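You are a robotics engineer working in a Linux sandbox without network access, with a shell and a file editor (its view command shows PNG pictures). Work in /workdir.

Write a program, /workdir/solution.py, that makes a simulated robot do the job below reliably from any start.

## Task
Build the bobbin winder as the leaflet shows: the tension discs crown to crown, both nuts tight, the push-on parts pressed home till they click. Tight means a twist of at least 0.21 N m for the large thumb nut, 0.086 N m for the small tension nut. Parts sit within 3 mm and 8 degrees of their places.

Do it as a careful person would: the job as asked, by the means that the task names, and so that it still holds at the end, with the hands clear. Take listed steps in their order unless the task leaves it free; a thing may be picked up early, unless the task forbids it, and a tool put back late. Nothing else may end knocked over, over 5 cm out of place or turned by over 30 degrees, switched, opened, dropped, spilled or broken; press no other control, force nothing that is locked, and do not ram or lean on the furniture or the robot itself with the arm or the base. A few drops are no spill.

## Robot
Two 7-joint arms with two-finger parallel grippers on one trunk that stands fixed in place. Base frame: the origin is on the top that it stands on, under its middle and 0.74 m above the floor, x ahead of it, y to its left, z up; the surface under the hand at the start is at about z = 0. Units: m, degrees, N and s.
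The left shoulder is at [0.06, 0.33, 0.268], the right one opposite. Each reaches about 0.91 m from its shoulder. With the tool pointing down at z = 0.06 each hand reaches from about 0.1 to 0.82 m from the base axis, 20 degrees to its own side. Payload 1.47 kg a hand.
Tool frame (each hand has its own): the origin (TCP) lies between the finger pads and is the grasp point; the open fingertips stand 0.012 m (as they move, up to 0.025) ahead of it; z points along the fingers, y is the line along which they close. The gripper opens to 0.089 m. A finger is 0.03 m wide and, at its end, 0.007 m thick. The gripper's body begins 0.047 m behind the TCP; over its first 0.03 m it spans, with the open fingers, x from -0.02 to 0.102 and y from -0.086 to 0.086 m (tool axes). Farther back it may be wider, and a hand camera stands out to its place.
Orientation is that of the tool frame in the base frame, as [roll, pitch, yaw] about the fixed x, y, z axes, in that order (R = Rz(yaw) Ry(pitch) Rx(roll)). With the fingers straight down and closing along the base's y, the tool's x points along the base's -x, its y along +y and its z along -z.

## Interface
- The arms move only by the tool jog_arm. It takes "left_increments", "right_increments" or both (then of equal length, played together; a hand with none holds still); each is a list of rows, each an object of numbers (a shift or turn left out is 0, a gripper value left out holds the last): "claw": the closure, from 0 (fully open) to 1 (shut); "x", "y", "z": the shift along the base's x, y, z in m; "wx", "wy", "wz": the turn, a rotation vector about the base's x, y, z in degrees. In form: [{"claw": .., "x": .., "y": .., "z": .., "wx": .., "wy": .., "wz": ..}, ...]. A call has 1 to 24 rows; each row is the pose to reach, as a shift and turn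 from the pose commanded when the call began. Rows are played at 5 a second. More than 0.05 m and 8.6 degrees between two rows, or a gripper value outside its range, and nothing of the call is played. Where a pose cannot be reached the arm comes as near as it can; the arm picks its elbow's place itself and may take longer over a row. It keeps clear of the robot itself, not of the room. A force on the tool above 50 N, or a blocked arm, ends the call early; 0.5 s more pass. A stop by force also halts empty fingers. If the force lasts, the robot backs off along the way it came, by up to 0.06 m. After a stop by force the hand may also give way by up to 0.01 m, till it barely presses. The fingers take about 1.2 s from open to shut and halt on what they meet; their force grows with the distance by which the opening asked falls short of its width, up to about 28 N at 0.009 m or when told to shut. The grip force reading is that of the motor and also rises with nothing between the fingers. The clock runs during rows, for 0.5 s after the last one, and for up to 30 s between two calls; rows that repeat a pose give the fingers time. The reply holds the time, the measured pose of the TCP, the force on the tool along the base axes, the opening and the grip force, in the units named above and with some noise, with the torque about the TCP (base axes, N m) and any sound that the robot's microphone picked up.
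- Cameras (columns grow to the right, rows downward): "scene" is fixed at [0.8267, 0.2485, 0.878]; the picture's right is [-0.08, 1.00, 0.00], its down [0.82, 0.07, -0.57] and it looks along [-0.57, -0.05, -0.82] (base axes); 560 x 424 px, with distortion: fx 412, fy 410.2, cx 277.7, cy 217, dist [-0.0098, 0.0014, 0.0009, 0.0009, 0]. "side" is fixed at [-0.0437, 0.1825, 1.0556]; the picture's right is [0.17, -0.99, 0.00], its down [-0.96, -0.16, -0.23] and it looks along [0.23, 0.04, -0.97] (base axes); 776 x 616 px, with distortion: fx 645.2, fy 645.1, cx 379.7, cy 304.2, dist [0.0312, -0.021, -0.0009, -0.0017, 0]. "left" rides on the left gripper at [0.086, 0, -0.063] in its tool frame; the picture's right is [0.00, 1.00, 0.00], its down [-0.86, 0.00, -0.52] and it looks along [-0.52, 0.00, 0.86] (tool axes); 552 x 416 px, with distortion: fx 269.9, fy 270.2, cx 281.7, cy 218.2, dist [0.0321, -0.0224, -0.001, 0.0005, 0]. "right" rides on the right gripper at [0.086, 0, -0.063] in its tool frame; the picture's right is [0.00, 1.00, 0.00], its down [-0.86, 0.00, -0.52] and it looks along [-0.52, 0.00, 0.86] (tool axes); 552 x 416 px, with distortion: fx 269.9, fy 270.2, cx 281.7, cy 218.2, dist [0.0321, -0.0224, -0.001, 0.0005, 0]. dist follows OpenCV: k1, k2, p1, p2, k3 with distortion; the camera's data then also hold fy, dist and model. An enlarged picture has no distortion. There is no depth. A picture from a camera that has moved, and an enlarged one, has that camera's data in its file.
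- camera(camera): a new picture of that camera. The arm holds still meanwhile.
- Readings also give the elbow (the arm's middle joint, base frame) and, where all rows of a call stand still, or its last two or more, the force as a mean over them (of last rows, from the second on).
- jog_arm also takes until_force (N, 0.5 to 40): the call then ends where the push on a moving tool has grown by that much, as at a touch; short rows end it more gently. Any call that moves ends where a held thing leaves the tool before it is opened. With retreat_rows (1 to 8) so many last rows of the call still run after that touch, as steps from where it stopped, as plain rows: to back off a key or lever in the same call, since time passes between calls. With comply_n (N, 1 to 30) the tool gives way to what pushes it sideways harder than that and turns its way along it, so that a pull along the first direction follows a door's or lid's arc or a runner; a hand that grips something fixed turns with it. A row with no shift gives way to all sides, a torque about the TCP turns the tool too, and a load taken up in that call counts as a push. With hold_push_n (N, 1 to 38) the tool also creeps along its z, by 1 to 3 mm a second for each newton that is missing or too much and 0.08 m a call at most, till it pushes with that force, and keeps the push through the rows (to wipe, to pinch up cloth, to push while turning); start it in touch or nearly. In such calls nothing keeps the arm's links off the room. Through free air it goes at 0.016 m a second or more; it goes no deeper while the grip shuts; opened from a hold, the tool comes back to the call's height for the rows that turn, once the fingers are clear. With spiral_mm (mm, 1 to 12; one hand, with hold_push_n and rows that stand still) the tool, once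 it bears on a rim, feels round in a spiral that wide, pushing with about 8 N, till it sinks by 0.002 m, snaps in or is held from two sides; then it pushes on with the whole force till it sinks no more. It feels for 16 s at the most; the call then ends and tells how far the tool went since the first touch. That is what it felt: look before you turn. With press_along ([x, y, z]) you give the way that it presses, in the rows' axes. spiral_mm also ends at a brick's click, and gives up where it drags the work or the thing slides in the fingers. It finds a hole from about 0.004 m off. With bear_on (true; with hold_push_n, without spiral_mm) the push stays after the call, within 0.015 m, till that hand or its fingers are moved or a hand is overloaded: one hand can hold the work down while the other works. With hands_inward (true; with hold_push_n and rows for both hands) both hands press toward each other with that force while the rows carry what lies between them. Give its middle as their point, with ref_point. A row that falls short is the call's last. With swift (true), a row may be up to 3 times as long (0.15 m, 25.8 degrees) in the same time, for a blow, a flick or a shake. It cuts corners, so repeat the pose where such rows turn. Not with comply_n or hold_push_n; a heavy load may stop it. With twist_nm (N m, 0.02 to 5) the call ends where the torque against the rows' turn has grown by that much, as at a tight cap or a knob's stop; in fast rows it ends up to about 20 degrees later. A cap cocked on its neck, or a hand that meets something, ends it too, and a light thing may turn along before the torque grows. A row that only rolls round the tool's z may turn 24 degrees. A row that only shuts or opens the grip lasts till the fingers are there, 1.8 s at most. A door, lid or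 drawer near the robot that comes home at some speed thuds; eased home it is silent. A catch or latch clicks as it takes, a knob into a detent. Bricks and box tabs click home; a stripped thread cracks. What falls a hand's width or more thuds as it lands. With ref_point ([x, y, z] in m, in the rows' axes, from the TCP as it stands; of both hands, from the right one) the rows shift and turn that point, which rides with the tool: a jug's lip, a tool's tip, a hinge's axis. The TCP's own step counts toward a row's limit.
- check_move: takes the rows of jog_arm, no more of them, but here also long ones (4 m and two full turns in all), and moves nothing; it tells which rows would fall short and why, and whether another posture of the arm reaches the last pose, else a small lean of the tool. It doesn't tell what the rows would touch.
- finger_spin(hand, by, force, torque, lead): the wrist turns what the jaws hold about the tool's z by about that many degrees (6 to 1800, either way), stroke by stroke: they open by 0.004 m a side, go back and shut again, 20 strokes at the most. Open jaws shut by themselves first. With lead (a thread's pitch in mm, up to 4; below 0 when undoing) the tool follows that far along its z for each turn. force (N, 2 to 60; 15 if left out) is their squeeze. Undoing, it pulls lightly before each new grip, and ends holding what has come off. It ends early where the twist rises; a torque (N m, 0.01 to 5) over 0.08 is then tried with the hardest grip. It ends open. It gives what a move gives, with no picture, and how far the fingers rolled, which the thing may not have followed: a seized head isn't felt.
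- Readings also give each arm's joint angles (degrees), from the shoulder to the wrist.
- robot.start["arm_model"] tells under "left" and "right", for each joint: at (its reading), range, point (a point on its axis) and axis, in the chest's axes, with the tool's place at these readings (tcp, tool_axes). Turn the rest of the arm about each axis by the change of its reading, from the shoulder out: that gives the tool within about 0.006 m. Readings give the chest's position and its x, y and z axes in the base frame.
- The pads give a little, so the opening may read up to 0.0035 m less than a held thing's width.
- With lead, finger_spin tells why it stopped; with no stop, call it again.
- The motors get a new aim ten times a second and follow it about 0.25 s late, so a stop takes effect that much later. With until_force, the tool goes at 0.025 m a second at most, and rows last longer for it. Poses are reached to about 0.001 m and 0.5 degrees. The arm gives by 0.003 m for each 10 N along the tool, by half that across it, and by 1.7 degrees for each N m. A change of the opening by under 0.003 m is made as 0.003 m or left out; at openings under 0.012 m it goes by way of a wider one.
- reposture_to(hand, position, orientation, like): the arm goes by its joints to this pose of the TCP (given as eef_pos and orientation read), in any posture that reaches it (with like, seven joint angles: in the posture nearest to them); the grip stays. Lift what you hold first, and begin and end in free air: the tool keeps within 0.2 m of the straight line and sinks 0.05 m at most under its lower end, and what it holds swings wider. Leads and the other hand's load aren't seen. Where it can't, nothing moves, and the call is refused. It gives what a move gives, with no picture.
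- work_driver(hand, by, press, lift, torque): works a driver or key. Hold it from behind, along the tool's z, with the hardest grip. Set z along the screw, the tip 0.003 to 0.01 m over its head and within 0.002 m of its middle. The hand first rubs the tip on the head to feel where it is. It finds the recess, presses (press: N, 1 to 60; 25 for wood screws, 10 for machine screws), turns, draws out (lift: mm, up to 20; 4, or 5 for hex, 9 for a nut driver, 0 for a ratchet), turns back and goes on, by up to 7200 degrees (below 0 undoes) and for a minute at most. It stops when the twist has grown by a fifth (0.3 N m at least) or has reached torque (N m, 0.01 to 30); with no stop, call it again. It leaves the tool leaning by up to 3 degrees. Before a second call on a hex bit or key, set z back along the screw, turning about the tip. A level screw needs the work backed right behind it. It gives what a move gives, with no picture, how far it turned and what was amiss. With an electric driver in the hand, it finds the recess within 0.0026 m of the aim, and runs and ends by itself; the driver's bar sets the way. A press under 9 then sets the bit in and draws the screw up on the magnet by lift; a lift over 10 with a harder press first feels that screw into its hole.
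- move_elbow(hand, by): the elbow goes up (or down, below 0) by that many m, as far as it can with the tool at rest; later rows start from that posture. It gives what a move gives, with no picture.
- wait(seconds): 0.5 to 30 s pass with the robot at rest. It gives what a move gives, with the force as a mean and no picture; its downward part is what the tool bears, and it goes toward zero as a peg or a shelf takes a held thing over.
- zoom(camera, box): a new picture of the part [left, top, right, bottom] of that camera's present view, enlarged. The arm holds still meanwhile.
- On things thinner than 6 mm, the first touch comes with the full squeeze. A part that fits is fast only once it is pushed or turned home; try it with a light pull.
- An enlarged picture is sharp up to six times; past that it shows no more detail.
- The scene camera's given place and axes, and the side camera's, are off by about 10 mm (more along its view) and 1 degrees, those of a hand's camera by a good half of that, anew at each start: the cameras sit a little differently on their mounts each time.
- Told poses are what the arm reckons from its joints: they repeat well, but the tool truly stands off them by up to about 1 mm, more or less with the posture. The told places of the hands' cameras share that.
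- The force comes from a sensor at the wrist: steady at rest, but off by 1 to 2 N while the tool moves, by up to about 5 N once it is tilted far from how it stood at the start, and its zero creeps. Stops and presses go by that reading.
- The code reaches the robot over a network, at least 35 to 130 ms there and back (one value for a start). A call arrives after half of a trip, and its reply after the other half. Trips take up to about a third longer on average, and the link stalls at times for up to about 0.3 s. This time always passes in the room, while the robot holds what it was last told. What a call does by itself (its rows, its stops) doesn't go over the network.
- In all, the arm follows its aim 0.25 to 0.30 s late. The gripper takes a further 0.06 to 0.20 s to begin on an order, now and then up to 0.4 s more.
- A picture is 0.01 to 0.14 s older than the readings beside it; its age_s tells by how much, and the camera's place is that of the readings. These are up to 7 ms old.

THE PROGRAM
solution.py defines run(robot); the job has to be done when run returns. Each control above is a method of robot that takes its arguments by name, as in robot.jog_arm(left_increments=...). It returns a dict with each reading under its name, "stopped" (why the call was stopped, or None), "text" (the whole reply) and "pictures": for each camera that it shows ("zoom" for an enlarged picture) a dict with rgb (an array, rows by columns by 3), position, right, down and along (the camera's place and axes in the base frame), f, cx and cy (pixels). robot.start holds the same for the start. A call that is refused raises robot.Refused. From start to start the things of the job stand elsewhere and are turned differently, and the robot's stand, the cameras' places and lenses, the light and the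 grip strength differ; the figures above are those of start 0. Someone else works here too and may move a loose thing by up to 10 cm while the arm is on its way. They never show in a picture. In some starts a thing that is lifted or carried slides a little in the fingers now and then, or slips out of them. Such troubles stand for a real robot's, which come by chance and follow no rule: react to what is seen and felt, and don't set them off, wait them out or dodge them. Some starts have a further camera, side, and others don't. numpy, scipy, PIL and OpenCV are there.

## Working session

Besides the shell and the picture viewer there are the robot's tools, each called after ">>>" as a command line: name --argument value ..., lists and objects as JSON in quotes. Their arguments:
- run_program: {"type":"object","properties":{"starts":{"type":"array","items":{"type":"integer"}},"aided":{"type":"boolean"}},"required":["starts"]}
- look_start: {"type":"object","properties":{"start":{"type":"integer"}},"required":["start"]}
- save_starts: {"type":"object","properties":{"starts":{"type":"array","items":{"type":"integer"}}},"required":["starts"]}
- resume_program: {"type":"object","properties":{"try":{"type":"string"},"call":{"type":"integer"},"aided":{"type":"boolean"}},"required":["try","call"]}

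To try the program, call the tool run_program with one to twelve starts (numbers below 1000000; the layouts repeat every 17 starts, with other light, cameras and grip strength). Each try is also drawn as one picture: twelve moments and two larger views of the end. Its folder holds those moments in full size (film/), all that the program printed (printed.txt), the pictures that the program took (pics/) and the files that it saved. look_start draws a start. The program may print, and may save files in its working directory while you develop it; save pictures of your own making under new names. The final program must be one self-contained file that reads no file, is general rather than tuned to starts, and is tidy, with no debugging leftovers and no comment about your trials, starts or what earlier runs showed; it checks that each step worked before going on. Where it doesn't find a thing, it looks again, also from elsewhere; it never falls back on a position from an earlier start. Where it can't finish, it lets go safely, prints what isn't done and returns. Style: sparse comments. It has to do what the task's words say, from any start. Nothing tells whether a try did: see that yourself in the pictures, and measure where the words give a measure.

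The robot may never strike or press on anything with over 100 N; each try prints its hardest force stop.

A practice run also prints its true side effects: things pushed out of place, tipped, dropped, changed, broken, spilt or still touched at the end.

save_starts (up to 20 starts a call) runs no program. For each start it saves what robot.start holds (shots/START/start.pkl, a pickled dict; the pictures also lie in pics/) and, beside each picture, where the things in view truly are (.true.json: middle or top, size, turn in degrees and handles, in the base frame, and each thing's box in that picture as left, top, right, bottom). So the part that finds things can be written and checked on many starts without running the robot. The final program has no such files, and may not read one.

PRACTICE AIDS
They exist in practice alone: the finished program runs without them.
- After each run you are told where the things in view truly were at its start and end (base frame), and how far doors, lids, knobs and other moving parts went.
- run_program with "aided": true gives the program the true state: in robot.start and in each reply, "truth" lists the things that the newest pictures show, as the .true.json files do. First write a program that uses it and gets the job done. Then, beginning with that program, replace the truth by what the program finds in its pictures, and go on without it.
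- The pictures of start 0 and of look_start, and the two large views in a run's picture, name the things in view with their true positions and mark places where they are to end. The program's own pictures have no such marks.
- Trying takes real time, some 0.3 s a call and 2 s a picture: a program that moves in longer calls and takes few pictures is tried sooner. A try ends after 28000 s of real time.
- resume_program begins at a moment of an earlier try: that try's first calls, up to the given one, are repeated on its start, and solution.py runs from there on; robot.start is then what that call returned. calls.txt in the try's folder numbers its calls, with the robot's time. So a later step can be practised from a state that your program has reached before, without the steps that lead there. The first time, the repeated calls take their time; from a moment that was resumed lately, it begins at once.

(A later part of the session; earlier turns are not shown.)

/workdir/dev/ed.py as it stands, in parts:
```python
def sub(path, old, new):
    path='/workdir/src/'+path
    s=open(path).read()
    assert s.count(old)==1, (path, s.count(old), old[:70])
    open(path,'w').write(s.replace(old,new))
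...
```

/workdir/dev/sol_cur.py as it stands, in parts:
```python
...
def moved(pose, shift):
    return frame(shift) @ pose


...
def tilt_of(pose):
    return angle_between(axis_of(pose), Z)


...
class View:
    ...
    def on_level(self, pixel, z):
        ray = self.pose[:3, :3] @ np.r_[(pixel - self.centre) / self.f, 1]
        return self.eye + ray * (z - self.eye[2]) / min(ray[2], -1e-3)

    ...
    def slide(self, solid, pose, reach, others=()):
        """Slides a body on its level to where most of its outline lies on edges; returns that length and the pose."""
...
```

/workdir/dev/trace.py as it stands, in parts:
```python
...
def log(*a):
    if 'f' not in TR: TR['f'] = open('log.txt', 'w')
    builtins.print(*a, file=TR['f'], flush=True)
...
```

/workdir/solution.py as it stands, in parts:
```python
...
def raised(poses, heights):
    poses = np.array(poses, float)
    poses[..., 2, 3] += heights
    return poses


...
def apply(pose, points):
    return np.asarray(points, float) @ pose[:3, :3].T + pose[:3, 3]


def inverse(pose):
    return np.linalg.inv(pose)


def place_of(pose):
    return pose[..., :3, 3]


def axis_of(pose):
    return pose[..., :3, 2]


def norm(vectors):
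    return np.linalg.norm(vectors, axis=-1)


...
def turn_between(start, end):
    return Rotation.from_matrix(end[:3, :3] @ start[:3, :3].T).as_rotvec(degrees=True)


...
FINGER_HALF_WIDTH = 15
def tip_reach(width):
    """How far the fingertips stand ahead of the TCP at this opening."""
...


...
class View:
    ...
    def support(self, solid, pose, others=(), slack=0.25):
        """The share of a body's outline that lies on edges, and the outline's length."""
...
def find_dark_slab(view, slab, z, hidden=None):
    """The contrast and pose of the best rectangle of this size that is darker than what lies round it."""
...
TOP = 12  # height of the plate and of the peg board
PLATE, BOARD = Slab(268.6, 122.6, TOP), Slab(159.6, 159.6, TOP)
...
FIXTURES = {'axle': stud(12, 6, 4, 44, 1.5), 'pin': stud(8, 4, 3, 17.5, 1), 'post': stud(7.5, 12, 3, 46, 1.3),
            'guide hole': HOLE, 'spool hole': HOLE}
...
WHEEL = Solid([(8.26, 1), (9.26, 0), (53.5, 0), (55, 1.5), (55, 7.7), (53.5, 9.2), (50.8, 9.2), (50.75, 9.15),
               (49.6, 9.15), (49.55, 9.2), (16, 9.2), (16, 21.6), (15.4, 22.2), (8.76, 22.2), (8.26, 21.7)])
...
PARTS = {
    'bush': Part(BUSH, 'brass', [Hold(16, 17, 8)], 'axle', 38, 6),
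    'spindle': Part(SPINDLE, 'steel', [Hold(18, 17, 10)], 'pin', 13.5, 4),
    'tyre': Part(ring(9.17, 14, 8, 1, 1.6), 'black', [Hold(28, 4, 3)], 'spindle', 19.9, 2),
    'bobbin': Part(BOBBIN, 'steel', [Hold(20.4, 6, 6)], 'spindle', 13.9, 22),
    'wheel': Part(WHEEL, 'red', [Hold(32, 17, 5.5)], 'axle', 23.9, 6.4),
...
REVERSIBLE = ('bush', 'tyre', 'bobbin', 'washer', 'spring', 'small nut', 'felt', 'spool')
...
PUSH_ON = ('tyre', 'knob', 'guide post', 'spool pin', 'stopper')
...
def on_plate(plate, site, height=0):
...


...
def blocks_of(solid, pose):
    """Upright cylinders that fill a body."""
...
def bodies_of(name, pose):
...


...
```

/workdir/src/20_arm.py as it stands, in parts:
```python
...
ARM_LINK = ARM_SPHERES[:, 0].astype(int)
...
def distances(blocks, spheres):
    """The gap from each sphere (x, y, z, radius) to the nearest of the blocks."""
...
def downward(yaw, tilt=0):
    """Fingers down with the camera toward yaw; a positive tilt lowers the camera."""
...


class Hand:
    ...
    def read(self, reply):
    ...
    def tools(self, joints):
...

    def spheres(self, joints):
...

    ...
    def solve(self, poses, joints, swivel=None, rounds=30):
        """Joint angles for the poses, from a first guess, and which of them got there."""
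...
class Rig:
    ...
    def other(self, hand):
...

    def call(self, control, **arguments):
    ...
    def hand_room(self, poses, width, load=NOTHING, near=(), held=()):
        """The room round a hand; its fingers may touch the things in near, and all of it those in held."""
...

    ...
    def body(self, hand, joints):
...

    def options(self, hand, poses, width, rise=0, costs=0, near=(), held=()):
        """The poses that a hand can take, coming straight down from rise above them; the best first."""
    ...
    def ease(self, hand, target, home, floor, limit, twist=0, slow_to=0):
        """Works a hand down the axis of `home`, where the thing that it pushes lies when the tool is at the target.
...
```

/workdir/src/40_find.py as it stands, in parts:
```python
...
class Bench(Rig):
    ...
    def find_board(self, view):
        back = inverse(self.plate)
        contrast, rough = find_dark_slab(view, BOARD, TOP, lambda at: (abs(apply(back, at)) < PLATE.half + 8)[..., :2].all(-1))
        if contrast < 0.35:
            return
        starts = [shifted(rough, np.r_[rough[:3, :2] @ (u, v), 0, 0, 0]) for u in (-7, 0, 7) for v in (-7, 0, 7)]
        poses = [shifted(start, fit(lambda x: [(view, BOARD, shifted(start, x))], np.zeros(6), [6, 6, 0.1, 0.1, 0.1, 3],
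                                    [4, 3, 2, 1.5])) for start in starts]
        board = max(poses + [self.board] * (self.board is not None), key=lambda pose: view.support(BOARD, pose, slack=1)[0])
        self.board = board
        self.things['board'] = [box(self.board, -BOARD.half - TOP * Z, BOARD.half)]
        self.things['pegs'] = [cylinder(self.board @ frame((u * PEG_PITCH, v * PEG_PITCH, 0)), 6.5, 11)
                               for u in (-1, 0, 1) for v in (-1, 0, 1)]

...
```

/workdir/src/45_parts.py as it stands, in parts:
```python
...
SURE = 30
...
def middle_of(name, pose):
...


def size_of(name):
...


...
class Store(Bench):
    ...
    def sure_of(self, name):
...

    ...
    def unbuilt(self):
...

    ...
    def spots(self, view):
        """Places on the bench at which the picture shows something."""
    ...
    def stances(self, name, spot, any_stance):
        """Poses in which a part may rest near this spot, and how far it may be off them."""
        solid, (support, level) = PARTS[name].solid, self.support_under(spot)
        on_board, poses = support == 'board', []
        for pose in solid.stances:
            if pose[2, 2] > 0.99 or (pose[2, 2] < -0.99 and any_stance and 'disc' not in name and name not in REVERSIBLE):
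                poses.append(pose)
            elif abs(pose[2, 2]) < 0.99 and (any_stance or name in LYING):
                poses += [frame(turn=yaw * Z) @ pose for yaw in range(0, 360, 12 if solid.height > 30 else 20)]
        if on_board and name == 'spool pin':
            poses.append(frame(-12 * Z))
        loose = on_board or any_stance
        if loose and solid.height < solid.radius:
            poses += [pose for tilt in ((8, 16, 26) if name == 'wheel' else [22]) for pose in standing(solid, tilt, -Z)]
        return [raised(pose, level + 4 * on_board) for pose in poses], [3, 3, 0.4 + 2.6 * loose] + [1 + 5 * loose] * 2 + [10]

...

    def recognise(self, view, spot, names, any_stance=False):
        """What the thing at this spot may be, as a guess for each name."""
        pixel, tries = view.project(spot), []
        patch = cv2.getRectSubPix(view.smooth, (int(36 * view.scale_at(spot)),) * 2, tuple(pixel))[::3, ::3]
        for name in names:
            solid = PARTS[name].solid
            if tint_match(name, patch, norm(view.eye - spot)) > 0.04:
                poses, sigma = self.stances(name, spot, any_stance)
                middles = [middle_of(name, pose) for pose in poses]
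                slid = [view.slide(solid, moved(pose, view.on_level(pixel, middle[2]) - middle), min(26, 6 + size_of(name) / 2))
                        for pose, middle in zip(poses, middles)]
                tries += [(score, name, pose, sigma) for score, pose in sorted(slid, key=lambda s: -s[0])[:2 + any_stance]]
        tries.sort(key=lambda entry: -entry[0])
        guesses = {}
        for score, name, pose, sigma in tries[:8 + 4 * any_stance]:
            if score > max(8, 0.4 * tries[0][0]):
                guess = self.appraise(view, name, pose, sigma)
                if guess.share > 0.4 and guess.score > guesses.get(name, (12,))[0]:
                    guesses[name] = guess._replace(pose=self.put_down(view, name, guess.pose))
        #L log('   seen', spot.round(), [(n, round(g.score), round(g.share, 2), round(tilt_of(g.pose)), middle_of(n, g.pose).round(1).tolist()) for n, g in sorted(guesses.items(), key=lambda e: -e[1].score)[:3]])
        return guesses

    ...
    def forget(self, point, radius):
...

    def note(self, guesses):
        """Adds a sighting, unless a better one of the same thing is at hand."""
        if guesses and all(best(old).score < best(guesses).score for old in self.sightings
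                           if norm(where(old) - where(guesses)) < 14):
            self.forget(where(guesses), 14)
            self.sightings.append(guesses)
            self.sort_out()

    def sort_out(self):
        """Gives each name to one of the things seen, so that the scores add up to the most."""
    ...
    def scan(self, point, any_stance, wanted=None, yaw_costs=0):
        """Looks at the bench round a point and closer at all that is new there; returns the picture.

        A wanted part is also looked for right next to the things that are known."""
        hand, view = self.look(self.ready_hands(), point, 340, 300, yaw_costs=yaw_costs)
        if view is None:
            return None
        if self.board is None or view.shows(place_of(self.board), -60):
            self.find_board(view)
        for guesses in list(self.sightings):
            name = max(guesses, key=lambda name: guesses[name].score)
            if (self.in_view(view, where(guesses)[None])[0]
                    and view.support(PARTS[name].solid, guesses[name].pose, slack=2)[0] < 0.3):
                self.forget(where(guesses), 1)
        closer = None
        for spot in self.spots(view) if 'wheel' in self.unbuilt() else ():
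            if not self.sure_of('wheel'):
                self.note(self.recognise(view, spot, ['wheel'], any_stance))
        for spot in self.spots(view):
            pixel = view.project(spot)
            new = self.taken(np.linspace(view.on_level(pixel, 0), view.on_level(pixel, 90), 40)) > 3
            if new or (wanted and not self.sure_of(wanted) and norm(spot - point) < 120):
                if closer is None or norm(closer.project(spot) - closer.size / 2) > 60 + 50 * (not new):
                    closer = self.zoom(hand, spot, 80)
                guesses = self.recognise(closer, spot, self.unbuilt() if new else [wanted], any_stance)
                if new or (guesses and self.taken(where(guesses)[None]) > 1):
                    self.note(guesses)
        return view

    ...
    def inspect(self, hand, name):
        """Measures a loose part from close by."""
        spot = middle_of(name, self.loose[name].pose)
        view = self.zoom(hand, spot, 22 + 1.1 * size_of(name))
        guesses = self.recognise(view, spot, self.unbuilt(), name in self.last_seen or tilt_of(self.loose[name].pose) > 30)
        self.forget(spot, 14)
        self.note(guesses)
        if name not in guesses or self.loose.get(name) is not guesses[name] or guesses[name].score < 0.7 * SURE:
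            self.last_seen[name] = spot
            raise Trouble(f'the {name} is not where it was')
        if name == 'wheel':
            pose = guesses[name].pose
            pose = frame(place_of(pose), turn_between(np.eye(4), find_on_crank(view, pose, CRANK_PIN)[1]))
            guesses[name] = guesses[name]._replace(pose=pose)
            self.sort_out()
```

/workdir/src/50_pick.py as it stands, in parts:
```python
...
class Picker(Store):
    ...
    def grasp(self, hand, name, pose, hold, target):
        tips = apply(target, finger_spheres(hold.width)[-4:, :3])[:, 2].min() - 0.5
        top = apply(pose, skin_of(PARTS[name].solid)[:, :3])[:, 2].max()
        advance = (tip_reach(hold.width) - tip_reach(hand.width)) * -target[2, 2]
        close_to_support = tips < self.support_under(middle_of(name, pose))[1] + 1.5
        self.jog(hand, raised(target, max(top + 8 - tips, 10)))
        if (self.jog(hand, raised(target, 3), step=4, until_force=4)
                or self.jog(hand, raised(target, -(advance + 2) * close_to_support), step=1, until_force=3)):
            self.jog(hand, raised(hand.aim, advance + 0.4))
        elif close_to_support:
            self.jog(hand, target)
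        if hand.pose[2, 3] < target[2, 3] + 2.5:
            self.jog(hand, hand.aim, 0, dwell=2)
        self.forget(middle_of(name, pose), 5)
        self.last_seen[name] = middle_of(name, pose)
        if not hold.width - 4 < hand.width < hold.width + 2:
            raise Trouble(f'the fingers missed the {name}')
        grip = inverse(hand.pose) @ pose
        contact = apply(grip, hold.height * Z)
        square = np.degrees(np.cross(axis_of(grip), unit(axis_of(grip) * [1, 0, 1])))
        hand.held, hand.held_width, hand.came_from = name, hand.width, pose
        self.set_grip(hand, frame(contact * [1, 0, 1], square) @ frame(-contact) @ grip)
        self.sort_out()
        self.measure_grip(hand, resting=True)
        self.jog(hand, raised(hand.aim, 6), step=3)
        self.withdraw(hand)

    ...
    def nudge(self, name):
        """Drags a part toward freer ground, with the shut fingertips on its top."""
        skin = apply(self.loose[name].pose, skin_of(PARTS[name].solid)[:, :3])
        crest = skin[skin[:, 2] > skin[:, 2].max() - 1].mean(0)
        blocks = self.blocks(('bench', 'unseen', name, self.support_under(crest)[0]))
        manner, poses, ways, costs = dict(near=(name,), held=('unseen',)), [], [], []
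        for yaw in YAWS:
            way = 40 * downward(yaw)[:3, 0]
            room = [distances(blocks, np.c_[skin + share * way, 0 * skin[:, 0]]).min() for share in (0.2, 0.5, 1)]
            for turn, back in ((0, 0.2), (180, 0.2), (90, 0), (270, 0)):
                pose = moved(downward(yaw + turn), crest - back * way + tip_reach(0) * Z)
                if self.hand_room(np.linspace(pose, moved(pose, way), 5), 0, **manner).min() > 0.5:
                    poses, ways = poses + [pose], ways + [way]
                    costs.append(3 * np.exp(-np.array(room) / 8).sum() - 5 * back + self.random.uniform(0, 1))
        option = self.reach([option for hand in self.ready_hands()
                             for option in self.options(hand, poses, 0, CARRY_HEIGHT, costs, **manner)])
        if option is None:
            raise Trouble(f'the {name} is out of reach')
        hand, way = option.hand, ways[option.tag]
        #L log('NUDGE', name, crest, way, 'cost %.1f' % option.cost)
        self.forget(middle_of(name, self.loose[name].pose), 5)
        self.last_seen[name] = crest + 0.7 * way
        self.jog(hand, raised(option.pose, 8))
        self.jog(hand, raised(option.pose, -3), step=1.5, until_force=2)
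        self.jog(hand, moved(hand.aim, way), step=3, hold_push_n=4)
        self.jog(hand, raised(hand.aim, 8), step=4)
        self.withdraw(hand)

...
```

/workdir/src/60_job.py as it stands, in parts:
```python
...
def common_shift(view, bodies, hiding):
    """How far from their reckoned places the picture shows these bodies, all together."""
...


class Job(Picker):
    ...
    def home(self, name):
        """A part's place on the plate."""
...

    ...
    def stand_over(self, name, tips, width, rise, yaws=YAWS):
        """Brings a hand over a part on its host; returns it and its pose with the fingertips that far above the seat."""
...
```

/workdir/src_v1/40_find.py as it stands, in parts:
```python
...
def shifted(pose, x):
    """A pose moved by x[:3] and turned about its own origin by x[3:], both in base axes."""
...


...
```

```bash
cd /workdir; cat dev/trace.py; cat dev/summ.py
```

```text
# ======== development trace (not part of the final program)
import pickle, time, os
np.set_printoptions(precision=2, suppress=True, linewidth=200)
TR = dict(n=0, views=[], t=0, truth={})
import builtins
def log(*a):
    if 'f' not in TR: TR['f'] = open('log.txt', 'w')
    builtins.print(*a, file=TR['f'], flush=True)
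def print(*a):
    builtins.print(*a); log('PRINT', *a)
def _short(v):
    if isinstance(v, list) and v and isinstance(v[0], dict):
        return f"{len(v)}r:" + ' '.join(f"{k}={x * (1000 if k in 'xyz' else 1):.2f}" for k, x in v[-1].items() if abs(x) > 1e-5 or k == 'claw')
    if isinstance(v, list): return str(np.round(v, 3).tolist())
    return str(v)
def _call(self, control, **a):
    try:
        r = _call0(self, control, **a)
    except Trouble as e:
        log('  REFUSED', control, {k: _short(v) for k, v in a.items()}, e); raise
    TR['t'] = r.get('t', TR['t']); TR['last'] = r; TR['n'] += 1
    if 'truth' in r: TR['truth'] = r['truth']
    side = a.get('hand') or a.get('camera') or ('left' if 'left_increments' in a else 'right')
    h = self.hands[side == 'right']
    if control in ('zoom', 'camera'):
        TR['pic'] = r['pictures'].get('zoom') or r['pictures'][side]
    else:
        extra = ''
        if control == 'wait': h = TR.get('hand', h)
        TR['hand'] = h
        if control == 'reposture_to': extra = 'dq %s' % np.abs(np.degrees(h.joints) - a['like']).max().round(); a = dict(hand=side, like=[round(x) for x in a['like']])
        lines = [l for l in r['text'].split('\n') if not l.startswith(('left_', 'right_', 'chest', 't:', 'truth', 'left joints', 'right joints', 'stopped'))]
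        log(f"  [{TR['t']:.1f}] {control}", ' '.join(f'{k}:{_short(v)}' for k, v in a.items()), '->', place_of(h.pose).round(1), f'w{h.width:.1f}', 'F', h.force.round(1), extra, (r['stopped'] or '')[:90], '|', ' / '.join(lines)[:400])
    return r
_call0 = Rig.call; Rig.call = _call
def _zoom(self, hand, point, span):
    v = _zoom0(self, hand, point, span); v.id = len(TR['views'])
    TR['views'].append(dict(pic=TR['pic'], call=TR['n'], mount=hand.mount.copy(), tool=hand.pose.copy(), width=hand.width, side=hand.side, point=np.array(point), span=span, truth=TR['truth'], t=TR['t'], tag=TR.get('tag'), fn=__import__('sys')._getframe(1).f_code.co_name, grip=hand.grip, held=hand.held, built=dict(getattr(self, 'built', {})), loose={n: g.pose for n, g in getattr(self, 'loose', {}).items()}))
    log(f'  view {v.id} {hand.side} at', np.round(point), span)
    return v
_zoom0 = Rig.zoom; Rig.zoom = _zoom
def truth_grip(hand):
    for t in TR['last'].get('truth', []):
        c = 1000 * np.array(t['centre'])
        m = apply(hand.pose @ hand.grip, PARTS[hand.held].solid.height / 2 * Z)
        if norm(c - m) < 12: log('   truth-est (tool axes)', t['name'], (c - m) @ hand.pose[:3, :3], t['tilt'], round(tilt_of(hand.pose @ hand.grip)))
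_run0 = run
def run(robot):
    try:
        _run0(robot)
    finally:
        print('t', TR['t'], 'cpu', round(time.process_time())); dump(TR['job'])
def dump(job):
    st = {k: v for k, v in vars(job).items() if k in ('plate', 'room', 'board', 'leaflet', 'built', 'start_shape', 'fast', 'last_seen')}
    st['things'] = {k: [tuple(b) for b in v] for k, v in job.things.items()}
    st['hands'] = {h.side: (h.mount, h.plate) for h in job.hands}
    pickle.dump(dict(views=TR['views'], state=st, start=job.robot.start, extra=TR.get('extra')), open('out.pkl', 'wb'))
import sys,re,glob
for d in sorted(glob.glob(f'/workdir/runs/{int(sys.argv[1]):03d}_*')):
    if len(sys.argv)>2 and d.split('start')[-1] not in sys.argv[2:]: continue
    snaps={}; tw={}; last={}; part=None; misc=[]; maxf=0; wheel=''
    for l in open(d+'/log.txt'):
        if l.startswith('====='): part=re.match(r'===== ([a-z ]+) ',l)[1]
        m=re.match(r'(EASED|PRESSED) ([a-z ]+) h (\S+).*snaps (\d+)',l)
        if m and m[2] in ('tyre','knob','guide post','spool pin','stopper'): snaps.setdefault(m[2],[]).append(m[1][0]+m[4])
        elif m and m[1]=='PRESSED': misc.append('press '+m[2]+' '+m[3])
        m=re.match(r'TWISTS ([a-z ]+) \[(.*)\] over seat (\S+)',l)
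        if m: tw.setdefault(m[1],[]).append((max(map(float,m[2].split())),float(m[3])))
        m=re.match(r'CHECK ([a-z ]+) \[(.*)\] (\S+)',l)
        if m: last[m[1]]=(list(map(float,m[2].split())),float(m[3]))
        if l.startswith('REARRANGE'): misc.append(' '.join(l.split()[:3]))
        if l.startswith('WHEEL'): wheel=l[l.index('tilt'):].strip()
        if 'heard' in l and re.search(r'thud|crack|clatter',l): misc.append(part+':'+re.search(r'heard[^/]*',l)[0].strip())
    odd={n:(round(x[2],1),round((x[3]**2+x[4]**2)**.5,1),s) for n,(x,s) in last.items() if abs(x[2])>1.2 or (x[3]**2+x[4]**2)**.5>4}
    print(d.split('start')[-1],' '.join(f"{n[:7]}:{''.join(v)}" for n,v in snaps.items()),'|',tw,'|',odd,'|',wheel,'|',misc)
```

```bash
cd /workdir; grep -n "seen.*spool pin" runs/031_start38/log.txt | cut -c1-220; echo; grep -n "seen.*disc" runs/031_start21/log.txt | cut -c1-240; grep -n "LOOSE" runs/031_start{21,38}/log.txt
```

```text
102:   seen [198. -46.  20.] [('spool pin', 91, np.float64(0.66), 0, [190.4, -40.8, 35.1])]
122:   seen [213. -20.  20.] [('spool pin', 91, np.float64(0.7), 0, [190.4, -40.8, 35.1])]
604:   seen [42. 43.  8.] [('spool pin', 95, np.float64(0.66), 95, [52.0, 41.3, 7.7])]
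610:   seen [ 51. 167.   8.] [('spool pin', 44, np.float64(0.46), 95, [52.1, 148.5, 7.7])]
612:   seen [ 46. 197.  20.] [('spool pin', 87, np.float64(0.62), 95, [52.0, 169.9, 7.7])]
614:   seen [ 51. 101.   8.] [('spool pin', 84, np.float64(0.61), 95, [52.0, 115.9, 7.7])]
616:   seen [ 52. 131.   8.] [('spool pin', 82, np.float64(0.63), 95, [52.0, 112.8, 7.7])]
860:   seen [190. -37.  20.] [('spool pin', 88, np.float64(0.65), 0, [189.9, -40.0, 35.1])]
866:   seen [214. -70.  20.] [('spool pin', 91, np.float64(0.66), 0, [189.9, -40.0, 35.1])]
1590:   seen [191. -34.  20.] [('spool pin', 94, np.float64(0.69), 0, [190.2, -40.3, 35.1])]
1598:   seen [209. -94.  20.] [('spool pin', 90, np.float64(0.72), 0, [190.2, -40.3, 35.1])]
1663:   seen [189. -36.  20.] [('spool pin', 89, np.float64(0.65), 0, [190.2, -39.9, 35.1])]
1671:   seen [214. -71.  20.] [('spool pin', 81, np.float64(0.62), 0, [190.2, -39.9, 35.1])]
1740:   seen [189. -36.  20.] [('spool pin', 88, np.float64(0.65), 0, [190.1, -39.8, 35.1])]
1748:   seen [214. -71.  20.] [('spool pin', 86, np.float64(0.64), 0, [190.1, -39.9, 35.1])]
1814:   seen [52. 41.  8.] [('spool pin', 40, np.float64(0.49), 95, [36.8, 16.2, 7.7])]
1821:   seen [190. -40.  35.] [('spool pin', 87, np.float64(0.64), 0, [189.5, -40.1, 35.1])]
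1830:   seen [ 52. 170.   8.] [('spool pin', 50, np.float64(0.49), 95, [51.9, 156.7, 7.7])]
1839:   seen [189. -40.  35.] [('spool pin', 109, np.float64(0.73), 0, [189.9, -40.2, 35.1])]

92:   seen [ 86. -92.  20.] [('lower disc', 75, np.float64(0.9), 0, [80.5, -95.4, 21.5]), ('upper disc', 30, np.float64(0.78), 0, [81.8, -95.8, 22.5]), ('bobbin', 25, np.float64(0.46), 0, [84.1, -98.1, 17.7])]
96:   seen [ 85. -26.  20.] [('washer', 71, np.float64(0.72), 0, [80.5, -40.5, 21.2]), ('upper disc', 26, np.float64(0.52), 0, [77.4, -37.2, 14.5]), ('lower disc', 20, np.float64(0.59), 0, [75.3, -37.4, 13.5])]
112:   seen [  78. -157.   20.] [('upper disc', 60, np.float64(0.79), 0, [80.4, -150.4, 22.5]), ('lower disc', 26, np.float64(0.74), 0, [78.6, -150.3, 21.5])]
588:   seen [ 122. -147.   20.] [('upper disc', 19, np.float64(0.45), 0, [87.3, -143.2, 14.5])]
838:   seen [ 80. -40.  21.] [('lower disc', 67, np.float64(0.88), 0, [74.5, -35.9, 13.5]), ('washer', 64, np.float64(0.68), 0, [80.1, -40.1, 21.2]), ('upper disc', 50, np.float64(0.72), 0, [75.5, -37.4, 14.5])]
1505:   seen [ 81. -95.  21.] [('lower disc', 59, np.float64(0.79), 0, [80.2, -94.9, 21.5]), ('upper disc', 29, np.float64(0.74), 0, [82.9, -92.7, 14.5])]
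1524:   seen [ 80. -95.  21.] [('lower disc', 60, np.float64(0.8), 0, [79.9, -95.1, 21.5]), ('upper disc', 28, np.float64(0.74), 0, [82.6, -92.8, 14.5])]
1586:   seen [  80. -150.   23.] [('upper disc', 40, np.float64(0.55), 0, [79.6, -151.2, 22.5])]
runs/031_start21/log.txt:212:LOOSE {'lower disc': 75, 'stopper': 117, 'washer': 71, 'spool pin': 129, 'tyre': 144, 'spring': 73, 'spindle': 123, 'guide post': 89, 'felt': 120, 'upper disc': 60, 'spool': 186, 'wheel': 750, 'large nut': 68, 'bush': 91, 'small nut': 85, 'bobbin': 55, 'knob': 87}
runs/031_start38/log.txt:170:LOOSE {'lower disc': 68, 'washer': 45, 'tyre': 133, 'stopper': 105, 'spool pin': 91, 'spring': 70, 'spindle': 108, 'guide post': 80, 'upper disc': 56, 'felt': 117, 'wheel': 468, 'large nut': 61, 'spool': 95, 'knob': 66, 'bush': 79, 'small nut': 43, 'bobbin': 46}
```

```bash
cd /workdir/dev; cat ed.py; cat > /tmp/e.py <<'EOF'
from ed import *
f='45_parts.py'
sub(f,'''    def recognise(self, view, spot, names, any_stance=False):
        """What the thing at this spot may be, as a guess for each name."""
''','''    def recognise(self, view, spot, names, fallen=()):
        """What the thing at this spot may be, as a guess for each name; the fallen ones may lie in any stance."""
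''')
sub(f,'''                poses, sigma = self.stances(name, spot, any_stance)
                middles = [middle_of(name, pose) for pose in poses]
                slid = [view.slide(solid, moved(pose, view.on_level(pixel, middle[2]) - middle), min(26, 6 + size_of(name) / 2))
                        for pose, middle in zip(poses, middles)]
                tries += [(score, name, pose, sigma) for score, pose in sorted(slid, key=lambda s: -s[0])[:2 + any_stance]]
''','''                poses, sigma = self.stances(name, spot, name in fallen)
                middles, reach = [middle_of(name, pose) for pose in poses], min(26, 6 + size_of(name) / 2)
                slid = sorted((view.slide(solid, moved(pose, view.on_level(pixel, middle[2]) - middle), reach)
                               for pose, middle in zip(poses, middles)), key=lambda entry: -entry[0])
                tries += [(score, name, pose, sigma) for score, pose in slid[:2 + (name in fallen)]]
''')
sub(f,"tries[:8 + 4 * any_stance]","tries[:8 + 4 * bool(fallen)]")
sub(f,'''    def note(self, guesses):''','''    def lose(self, name, point):
        """Drops the sighting of a loose part, which is now to be looked for round a point."""
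        self.sightings = [guesses for guesses in self.sightings if guesses.get(name, ()) is not self.loose.get(name)]
        self.last_seen[name] = point
        self.sort_out()

    def note(self, guesses):''')
sub(f,'''        closer = None
        for spot in self.spots(view) if 'wheel' in self.unbuilt() else ():
            if not self.sure_of('wheel'):
                self.note(self.recognise(view, spot, ['wheel'], any_stance))
''','''        closer, fallen = None, [name for name in self.unbuilt() if any_stance and not self.sure_of(name)]
        for spot in self.spots(view) if 'wheel' in self.unbuilt() else ():
            if not self.sure_of('wheel'):
                self.note(self.recognise(view, spot, ['wheel'], fallen))
''')
sub(f,"self.unbuilt() if new else [wanted], any_stance)","self.unbuilt() if new else [wanted], fallen)")
sub(f,'''        guesses = self.recognise(view, spot, self.unbuilt(), name in self.last_seen or tilt_of(self.loose[name].pose) > 30)
        self.forget(spot, 14)
        self.note(guesses)
        if name not in guesses or self.loose.get(name) is not guesses[name] or guesses[name].score < 0.7 * SURE:
            self.last_seen[name] = spot
            raise''','''        fallen = name in self.last_seen or tilt_of(self.loose[name].pose) > 30
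        guesses = self.recognise(view, spot, self.unbuilt(), [name] * fallen)
        self.lose(name, spot)
        self.forget(spot, 14)
        self.note(guesses)
        if name not in guesses or self.loose.get(name) is not guesses[name] or guesses[name].score < 0.7 * SURE:
            raise''')
f='50_pick.py'
sub(f,'''        self.forget(middle_of(name, pose), 5)
        self.last_seen[name] = middle_of(name, pose)
''','''        self.lose(name, middle_of(name, pose))
''')
sub(f,'''        self.forget(middle_of(name, self.loose[name].pose), 5)
        self.last_seen[name] = crest + 0.7 * way
''','''        self.lose(name, crest + 0.7 * way)
''')
EOF
grep -n "last_seen" ../src/*.py
```

```text
def sub(path, old, new):
    path='/workdir/src/'+path
    s=open(path).read()
    assert s.count(old)==1, (path, s.count(old), old[:70])
    open(path,'w').write(s.replace(old,new))
def between(path, a, b, new):
    path='/workdir/src/'+path
    s=open(path).read()
    assert s.count(a)==1, (path, s.count(a), a)
    i=s.index(a); k=s.index(b,i+1) if b else len(s)
    open(path,'w').write(s[:i]+new+s[k:])
../src/20_arm.py:193:        self.random, self.last_seen = np.random.default_rng(0), {}
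../src/20_arm.py:331:            name, self.last_seen[hand.held] = hand.held, place_of(hand.pose @ hand.grip)
../src/45_parts.py:253:        around, crowding = self.last_seen.get(name, place_of(self.board if self.board is not None else self.plate)), 0
../src/45_parts.py:282:        guesses = self.recognise(view, spot, self.unbuilt(), name in self.last_seen or tilt_of(self.loose[name].pose) > 30)
../src/45_parts.py:286:            self.last_seen[name] = spot
../src/50_pick.py:138:        self.last_seen[name] = middle_of(name, pose)
../src/50_pick.py:231:                self.last_seen[name] = middle_of(name, hand.pose @ hand.grip)
../src/50_pick.py:271:        self.last_seen[name] = crest + 0.7 * way
../src/60_job.py:257:        self.last_seen[name] = middle
../src/60_job.py:345:                    if not self.busy.held and norm((self.last_seen[name] - place_of(self.plate @ self.home(name)))[:2]) < 25:
```

```bash
cd /workdir/dev; python3 - <<'EOF'
s=open('/tmp/e.py').read()
s=s.replace('''    def lose(self, name, point):
        """Drops the sighting of a loose part, which is now to be looked for round a point."""
        self.sightings = [guesses for guesses in self.sightings if guesses.get(name, ()) is not self.loose.get(name)]
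        self.last_seen[name] = point
        self.sort_out()
''','''    def forget_part(self, name):
        self.sightings = [guesses for guesses in self.sightings if guesses.get(name, ()) is not self.loose.get(name)]
        self.sort_out()
''')
s=s.replace("        self.lose(name, spot)\n","        self.forget_part(name)\n")
s=s.replace("""0.7 * SURE:
            raise''')""","""0.7 * SURE:
            self.last_seen[name] = spot
            raise''')""")
s=s.replace("""'''        self.lose(name, middle_of(name, pose))
'''""","""'''        self.forget_part(name)
        self.last_seen[name] = middle_of(name, pose)
'''""")
s=s.replace("""'''        self.lose(name, crest + 0.7 * way)
'''""","""'''        self.forget_part(name)
        self.last_seen[name] = crest + 0.7 * way
'''""")
open('/tmp/e.py','w').write(s)
EOF
PYTHONPATH=. python3 /tmp/e.py; cd ..; grep -n "forget_part\|fallen" src/*.py; cat src/[0-9]*.py | grep -v '#L ' | awk 'length>120 {print length": "$0}'
```

```text
src/45_parts.py:133:    def recognise(self, view, spot, names, fallen=()):
src/45_parts.py:134:        """What the thing at this spot may be, as a guess for each name; the fallen ones may lie in any stance."""
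src/45_parts.py:140:                poses, sigma = self.stances(name, spot, name in fallen)
src/45_parts.py:144:                tries += [(score, name, pose, sigma) for score, pose in slid[:2 + (name in fallen)]]
src/45_parts.py:147:        for score, name, pose, sigma in tries[:8 + 4 * bool(fallen)]:
src/45_parts.py:181:    def forget_part(self, name):
src/45_parts.py:225:        closer, fallen = None, [name for name in self.unbuilt() if any_stance and not self.sure_of(name)]
src/45_parts.py:228:                self.note(self.recognise(view, spot, ['wheel'], fallen))
src/45_parts.py:235:                guesses = self.recognise(closer, spot, self.unbuilt() if new else [wanted], fallen)
src/45_parts.py:286:        fallen = name in self.last_seen or tilt_of(self.loose[name].pose) > 30
src/45_parts.py:287:        guesses = self.recognise(view, spot, self.unbuilt(), [name] * fallen)
src/45_parts.py:288:        self.forget_part(name)
src/50_pick.py:137:        self.forget_part(name)
src/50_pick.py:270:        self.forget_part(name)
src/60_job.py:323:        """Clears the hand after a mishap; a part that was lost over its host may have fallen onto it."""
126:             step += (slopes @ np.linalg.solve(slopes.transpose(0, 2, 1) @ slopes + 1e-3 * np.eye(6), rest[..., None]))[..., 0]
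125:         rest = other.spheres(other.joints[None])[:, ARM_LINK < 2] if other_joints is None else self.body(other, other_joints)
130:             room[index] = np.minimum(room[index], self.hand_room(raised(poses, share * rise)[index], width, near=near, held=held))
131:             cost = (costs[index] + 3 * balked + 4 * np.exp(-room[index] / 4) + 4 * np.exp(-np.maximum(gaps, -20) / 15) + 4 * strain
128:             alike = sum(2 if abs(option.joints - tried.joints).max() < 0.4 else norm(turn_between(option.pose, tried.pose)) < 14
121:         reply = self.call('zoom', camera=hand.side, box=np.r_[middle - half, middle + half].round().astype(int).tolist())
127:         contrast, rough = find_dark_slab(view, BOARD, TOP, lambda at: (abs(apply(back, at)) < PLATE.half + 8)[..., :2].all(-1))
124:         board = max(poses + [self.board] * (self.board is not None), key=lambda pose: view.support(BOARD, pose, slack=1)[0])
122:             if pose[2, 2] > 0.99 or (pose[2, 2] < -0.99 and any_stance and 'disc' not in name and name not in REVERSIBLE):
125:         return [raised(pose, level + 4 * on_board) for pose in poses], [3, 3, 0.4 + 2.6 * loose] + [1 + 5 * loose] * 2 + [10]
127:             self.things[name] = [] if pose is None else [block for body in bodies_of(name, pose) for block in blocks_of(*body)]
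122:         return min(distances(blocks, np.c_[points, np.zeros(len(points))]).min(), norm(marks[:, None] - points).min() - 4)
123:                 least = np.clip(FINGER_HALF_WIDTH - min(room, hold.depth + 12 * abs(lean)) / (2 * abs(lean) + 1e-6), 0, 10)
130:                     wider = (abs(y) > hold.width / 2 + 0.5) & (abs(x) < FINGER_HALF_WIDTH + 1) & (z < tip_reach(hold.width) + 0.5)
122:                         costs.append(abs(tilt) / 25 + 2 * lean ** 2 + 12 * abs(roll) + 4 / max(depth, 1) + abs(aside) / 8)
122:             room = np.minimum(*(self.hand_room(raised(tools[index], lift), width + more, held=held) for more in (1.5, 7)))
124:             turn = turn_between(planned, pose) if name == 'wheel' else np.degrees(np.cross(axis_of(planned), axis_of(pose)))
124:             starts = np.array([(aside, 0, drop, 0, tilt, 0) for aside in asides for drop in drops for tilt in tilts], float)
121:         return (FIXTURES[host], on_plate(np.eye(4), host)) if host in FIXTURES else (PARTS[host].solid, self.built[host])
121:         """Brings a hand over a part on its host; returns it and its pose with the fingertips that far above the seat."""
121:             options += self.options(hand, [moved(downward(yaw), at) for yaw in yaws], width, rise, hand is not self.busy,
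123:         hand, target = self.stand_over(name, solid.height, bore + min(bore + 2, solid.radius - 2) if bore else 0, gap + 45)
131:         height = self.ease(hand, target, tips, -6, lambda height: 40 if name in PUSH_ON else 36 if height > 1.5 else 8, 0, gap + 2)
122:                     self.built[name] = inverse(hand.plate) @ shifted(hand.plate @ self.home(name), x * [0, 0, 0, 1, 1, 0])
136:             self.built['wheel'] = moved(inverse(hand.plate), -common_shift(view, others, [(WHEEL, wheel)]) @ hand.plate[:3, :3]) @ wheel
125:                     if not self.busy.held and norm((self.last_seen[name] - place_of(self.plate @ self.home(name)))[:2]) < 25:
```

```bash
cd /workdir/dev; cp -r ../src /tmp/src_before_tidy; cat > /tmp/e.py <<'EOF'
from ed import *
f='20_arm.py'
sub(f,'''            step += (slopes @ np.linalg.solve(slopes.transpose(0, 2, 1) @ slopes + 1e-3 * np.eye(6), rest[..., None]))[..., 0]
''','''            damped = slopes.transpose(0, 2, 1) @ slopes + 1e-3 * np.eye(6)
            step += (slopes @ np.linalg.solve(damped, rest[..., None]))[..., 0]
''')
sub(f,'''        rest = other.spheres(other.joints[None])[:, ARM_LINK < 2] if other_joints is None else self.body(other, other_joints)
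''','''        rest = (other.spheres(other.joints[None])[:, ARM_LINK < 2] if other_joints is None
                else self.body(other, other_joints))
''')
sub(f,'''            room[index] = np.minimum(room[index], self.hand_room(raised(poses, share * rise)[index], width, near=near, held=held))
''','''            level = raised(poses, share * rise)[index]
            room[index] = np.minimum(room[index], self.hand_room(level, width, near=near, held=held))
''')
sub(f,'''            cost = (costs[index] + 3 * balked + 4 * np.exp(-room[index] / 4) + 4 * np.exp(-np.maximum(gaps, -20) / 15) + 4 * strain
                    + 0.3 * abs(high - hand.joints).max(1) + 0.4 * abs(swivel) + 6 * shunned
''','''            cost = (costs[index] + 4 * np.exp(-room[index] / 4) + 4 * np.exp(-np.maximum(gaps, -20) / 15) + 6 * shunned
                    + 4 * strain + 3 * balked + 0.3 * abs(high - hand.joints).max(1) + 0.4 * abs(swivel)
''')
sub(f,'''            alike = sum(2 if abs(option.joints - tried.joints).max() < 0.4 else norm(turn_between(option.pose, tried.pose)) < 14
                        for tried in failed if tried.hand is hand)
''','''            alike = sum(2 if abs(option.joints - tried.joints).max() < 0.4
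                        else norm(turn_between(option.pose, tried.pose)) < 14 for tried in failed if tried.hand is hand)
''')
sub(f,'''        reply = self.call('zoom', camera=hand.side, box=np.r_[middle - half, middle + half].round().astype(int).tolist())
''','''        corners = np.r_[middle - half, middle + half].round().astype(int)
        reply = self.call('zoom', camera=hand.side, box=corners.tolist())
''')
f='40_find.py'
sub(f,'''        back = inverse(self.plate)
        contrast, rough = find_dark_slab(view, BOARD, TOP, lambda at: (abs(apply(back, at)) < PLATE.half + 8)[..., :2].all(-1))
''','''        def over_plate(points):
            return (abs(apply(inverse(self.plate), points)) < PLATE.half + 8)[..., :2].all(-1)

        contrast, rough = find_dark_slab(view, BOARD, TOP, over_plate)
''')
sub(f,'''        board = max(poses + [self.board] * (self.board is not None), key=lambda pose: view.support(BOARD, pose, slack=1)[0])
        self.board = board
''','''        self.board = max(poses + [self.board] * (self.board is not None),
                         key=lambda pose: view.support(BOARD, pose, slack=1)[0])
''')
f='45_parts.py'
sub(f,'''        on_board, poses = support == 'board', []
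        for pose in solid.stances:
            if pose[2, 2] > 0.99 or (pose[2, 2] < -0.99 and any_stance and 'disc' not in name and name not in REVERSIBLE):
''','''        on_board, poses = support == 'board', []
        may_be_upset = any_stance and 'disc' not in name and name not in REVERSIBLE
        for pose in solid.stances:
            if pose[2, 2] > 0.99 or (pose[2, 2] < -0.99 and may_be_upset):
''')
sub(f,'''        return [raised(pose, level + 4 * on_board) for pose in poses], [3, 3, 0.4 + 2.6 * loose] + [1 + 5 * loose] * 2 + [10]
''','''        sigma = [3, 3, 3, 6, 6, 10] if loose else [3, 3, 0.4, 1, 1, 10]
        return [raised(pose, level + 4 * on_board) for pose in poses], sigma
''')
sub(f,'''            self.things[name] = [] if pose is None else [block for body in bodies_of(name, pose) for block in blocks_of(*body)]
''','''            bodies = [] if pose is None else bodies_of(name, pose)
            self.things[name] = [block for body in bodies for block in blocks_of(*body)]
''')
sub(f,'''        return min(distances(blocks, np.c_[points, np.zeros(len(points))]).min(), norm(marks[:, None] - points).min() - 4)
''','''        return min(distances(blocks, np.c_[points, 0 * points[:, 0]]).min(), norm(marks[:, None] - points).min() - 4)
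''')
f='50_pick.py'
sub(f,'''                least = np.clip(FINGER_HALF_WIDTH - min(room, hold.depth + 12 * abs(lean)) / (2 * abs(lean) + 1e-6), 0, 10)
''','''                overhang = min(room, hold.depth + 12 * abs(lean)) / (2 * abs(lean) + 1e-6)
                least = np.clip(FINGER_HALF_WIDTH - overhang, 0, 10)
''')
sub(f,'''                    wider = (abs(y) > hold.width / 2 + 0.5) & (abs(x) < FINGER_HALF_WIDTH + 1) & (z < tip_reach(hold.width) + 0.5)
                    if depth > min(2.5, headroom - 0.3) and not wider.any():
                        tools.append(at)
                        costs.append(abs(tilt) / 25 + 2 * lean ** 2 + 12 * abs(roll) + 4 / max(depth, 1) + abs(aside) / 8)
''','''                    between = (abs(x) < FINGER_HALF_WIDTH + 1) & (z < tip_reach(hold.width) + 0.5)
                    if depth > min(2.5, headroom - 0.3) and (abs(y[between]) <= hold.width / 2 + 0.5).all():
                        tools.append(at)
                        costs.append(abs(tilt) / 25 + 2 * lean ** 2 + 12 * abs(roll) + 4 / max(depth, 1)
                                     + abs(aside) / 8)
''')
sub(f,'''            room = np.minimum(*(self.hand_room(raised(tools[index], lift), width + more, held=held) for more in (1.5, 7)))
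''','''            lifted = raised(tools[index], lift)
            room = np.minimum(*(self.hand_room(lifted, width + more, held=held) for more in (1.5, 7)))
''')
sub(f,'''            turn = turn_between(planned, pose) if name == 'wheel' else np.degrees(np.cross(axis_of(planned), axis_of(pose)))
''','''            turn = (turn_between(planned, pose) if name == 'wheel'
                    else np.degrees(np.cross(axis_of(planned), axis_of(pose))))
''')
sub(f,'''            starts = np.array([(aside, 0, drop, 0, tilt, 0) for aside in asides for drop in drops for tilt in tilts], float)
''','''            starts = [np.r_[aside, 0.0, drop, 0, tilt, 0] for aside in asides for drop in drops for tilt in tilts]
''')
f='60_job.py'
sub(f,'''        return (FIXTURES[host], on_plate(np.eye(4), host)) if host in FIXTURES else (PARTS[host].solid, self.built[host])
''','''        if host in FIXTURES:
            return FIXTURES[host], on_plate(np.eye(4), host)
        return PARTS[host].solid, self.built[host]
''')
sub(f,'''"""Brings a hand over a part on its host; returns it and its pose with the fingertips that far above the seat."""''',
 '''"""Brings a hand over a part on its host; returns it and the pose with its tips that far above the seat."""''')
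sub(f,'''            options += self.options(hand, [moved(downward(yaw), at) for yaw in yaws], width, rise, hand is not self.busy,
                                    near=(name, PARTS[name].host), held=('unseen',))
''','''            options += self.options(hand, [moved(downward(yaw), at) for yaw in yaws], width, rise,
                                    hand is not self.busy, near=(name, PARTS[name].host), held=('unseen',))
''')
sub(f,'''        hand, target = self.stand_over(name, solid.height, bore + min(bore + 2, solid.radius - 2) if bore else 0, gap + 45)
''','''        width = bore + min(bore + 2, solid.radius - 2) if bore else 0

        def limit(height):
            return 40 if name in PUSH_ON else 36 if height > 1.5 else 8

        hand, target = self.stand_over(name, solid.height, width, gap + 45)
''')
sub(f,'''        height = self.ease(hand, target, tips, -6, lambda height: 40 if name in PUSH_ON else 36 if height > 1.5 else 8, 0, gap + 2)
        #L log('PRESSED', name, 'h %.2f' % height, 'snaps', self.snaps - snaps)
''','''        self.ease(hand, target, tips, -6, limit, 0, gap + 2)
        #L log('PRESSED', name, 'h %.2f' % (hand.pose - target)[2, 3], 'snaps', self.snaps - snaps)
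''')
sub(f,'''                    self.built[name] = inverse(hand.plate) @ shifted(hand.plate @ self.home(name), x * [0, 0, 0, 1, 1, 0])
''','''                    leaning = shifted(hand.plate @ self.home(name), x * [0, 0, 0, 1, 1, 0])
                    self.built[name] = inverse(hand.plate) @ leaning
''')
sub(f,'''            self.built['wheel'] = moved(inverse(hand.plate), -common_shift(view, others, [(WHEEL, wheel)]) @ hand.plate[:3, :3]) @ wheel
''','''            self.built['wheel'] = inverse(moved(hand.plate, common_shift(view, others, [(WHEEL, wheel)]))) @ wheel
''')
sub(f,'''                    if not self.busy.held and norm((self.last_seen[name] - place_of(self.plate @ self.home(name)))[:2]) < 25:
''','''                    astray = self.last_seen[name] - place_of(self.plate @ self.home(name))
                    if not self.busy.held and norm(astray[:2]) < 25:
''')
EOF
PYTHONPATH=. python3 /tmp/e.py; cd ..; cat src/[0-9]*.py | grep -v '#L ' | awk 'length>120 {print length": "$0}'; python3 -m pyflakes --version 2>/dev/null; ./build.sh; python3 -m pyflakes solution.py 2>/dev/null; ./build.sh dev/trace.py
```

```text
2178 solution.py
2258 solution.py
```

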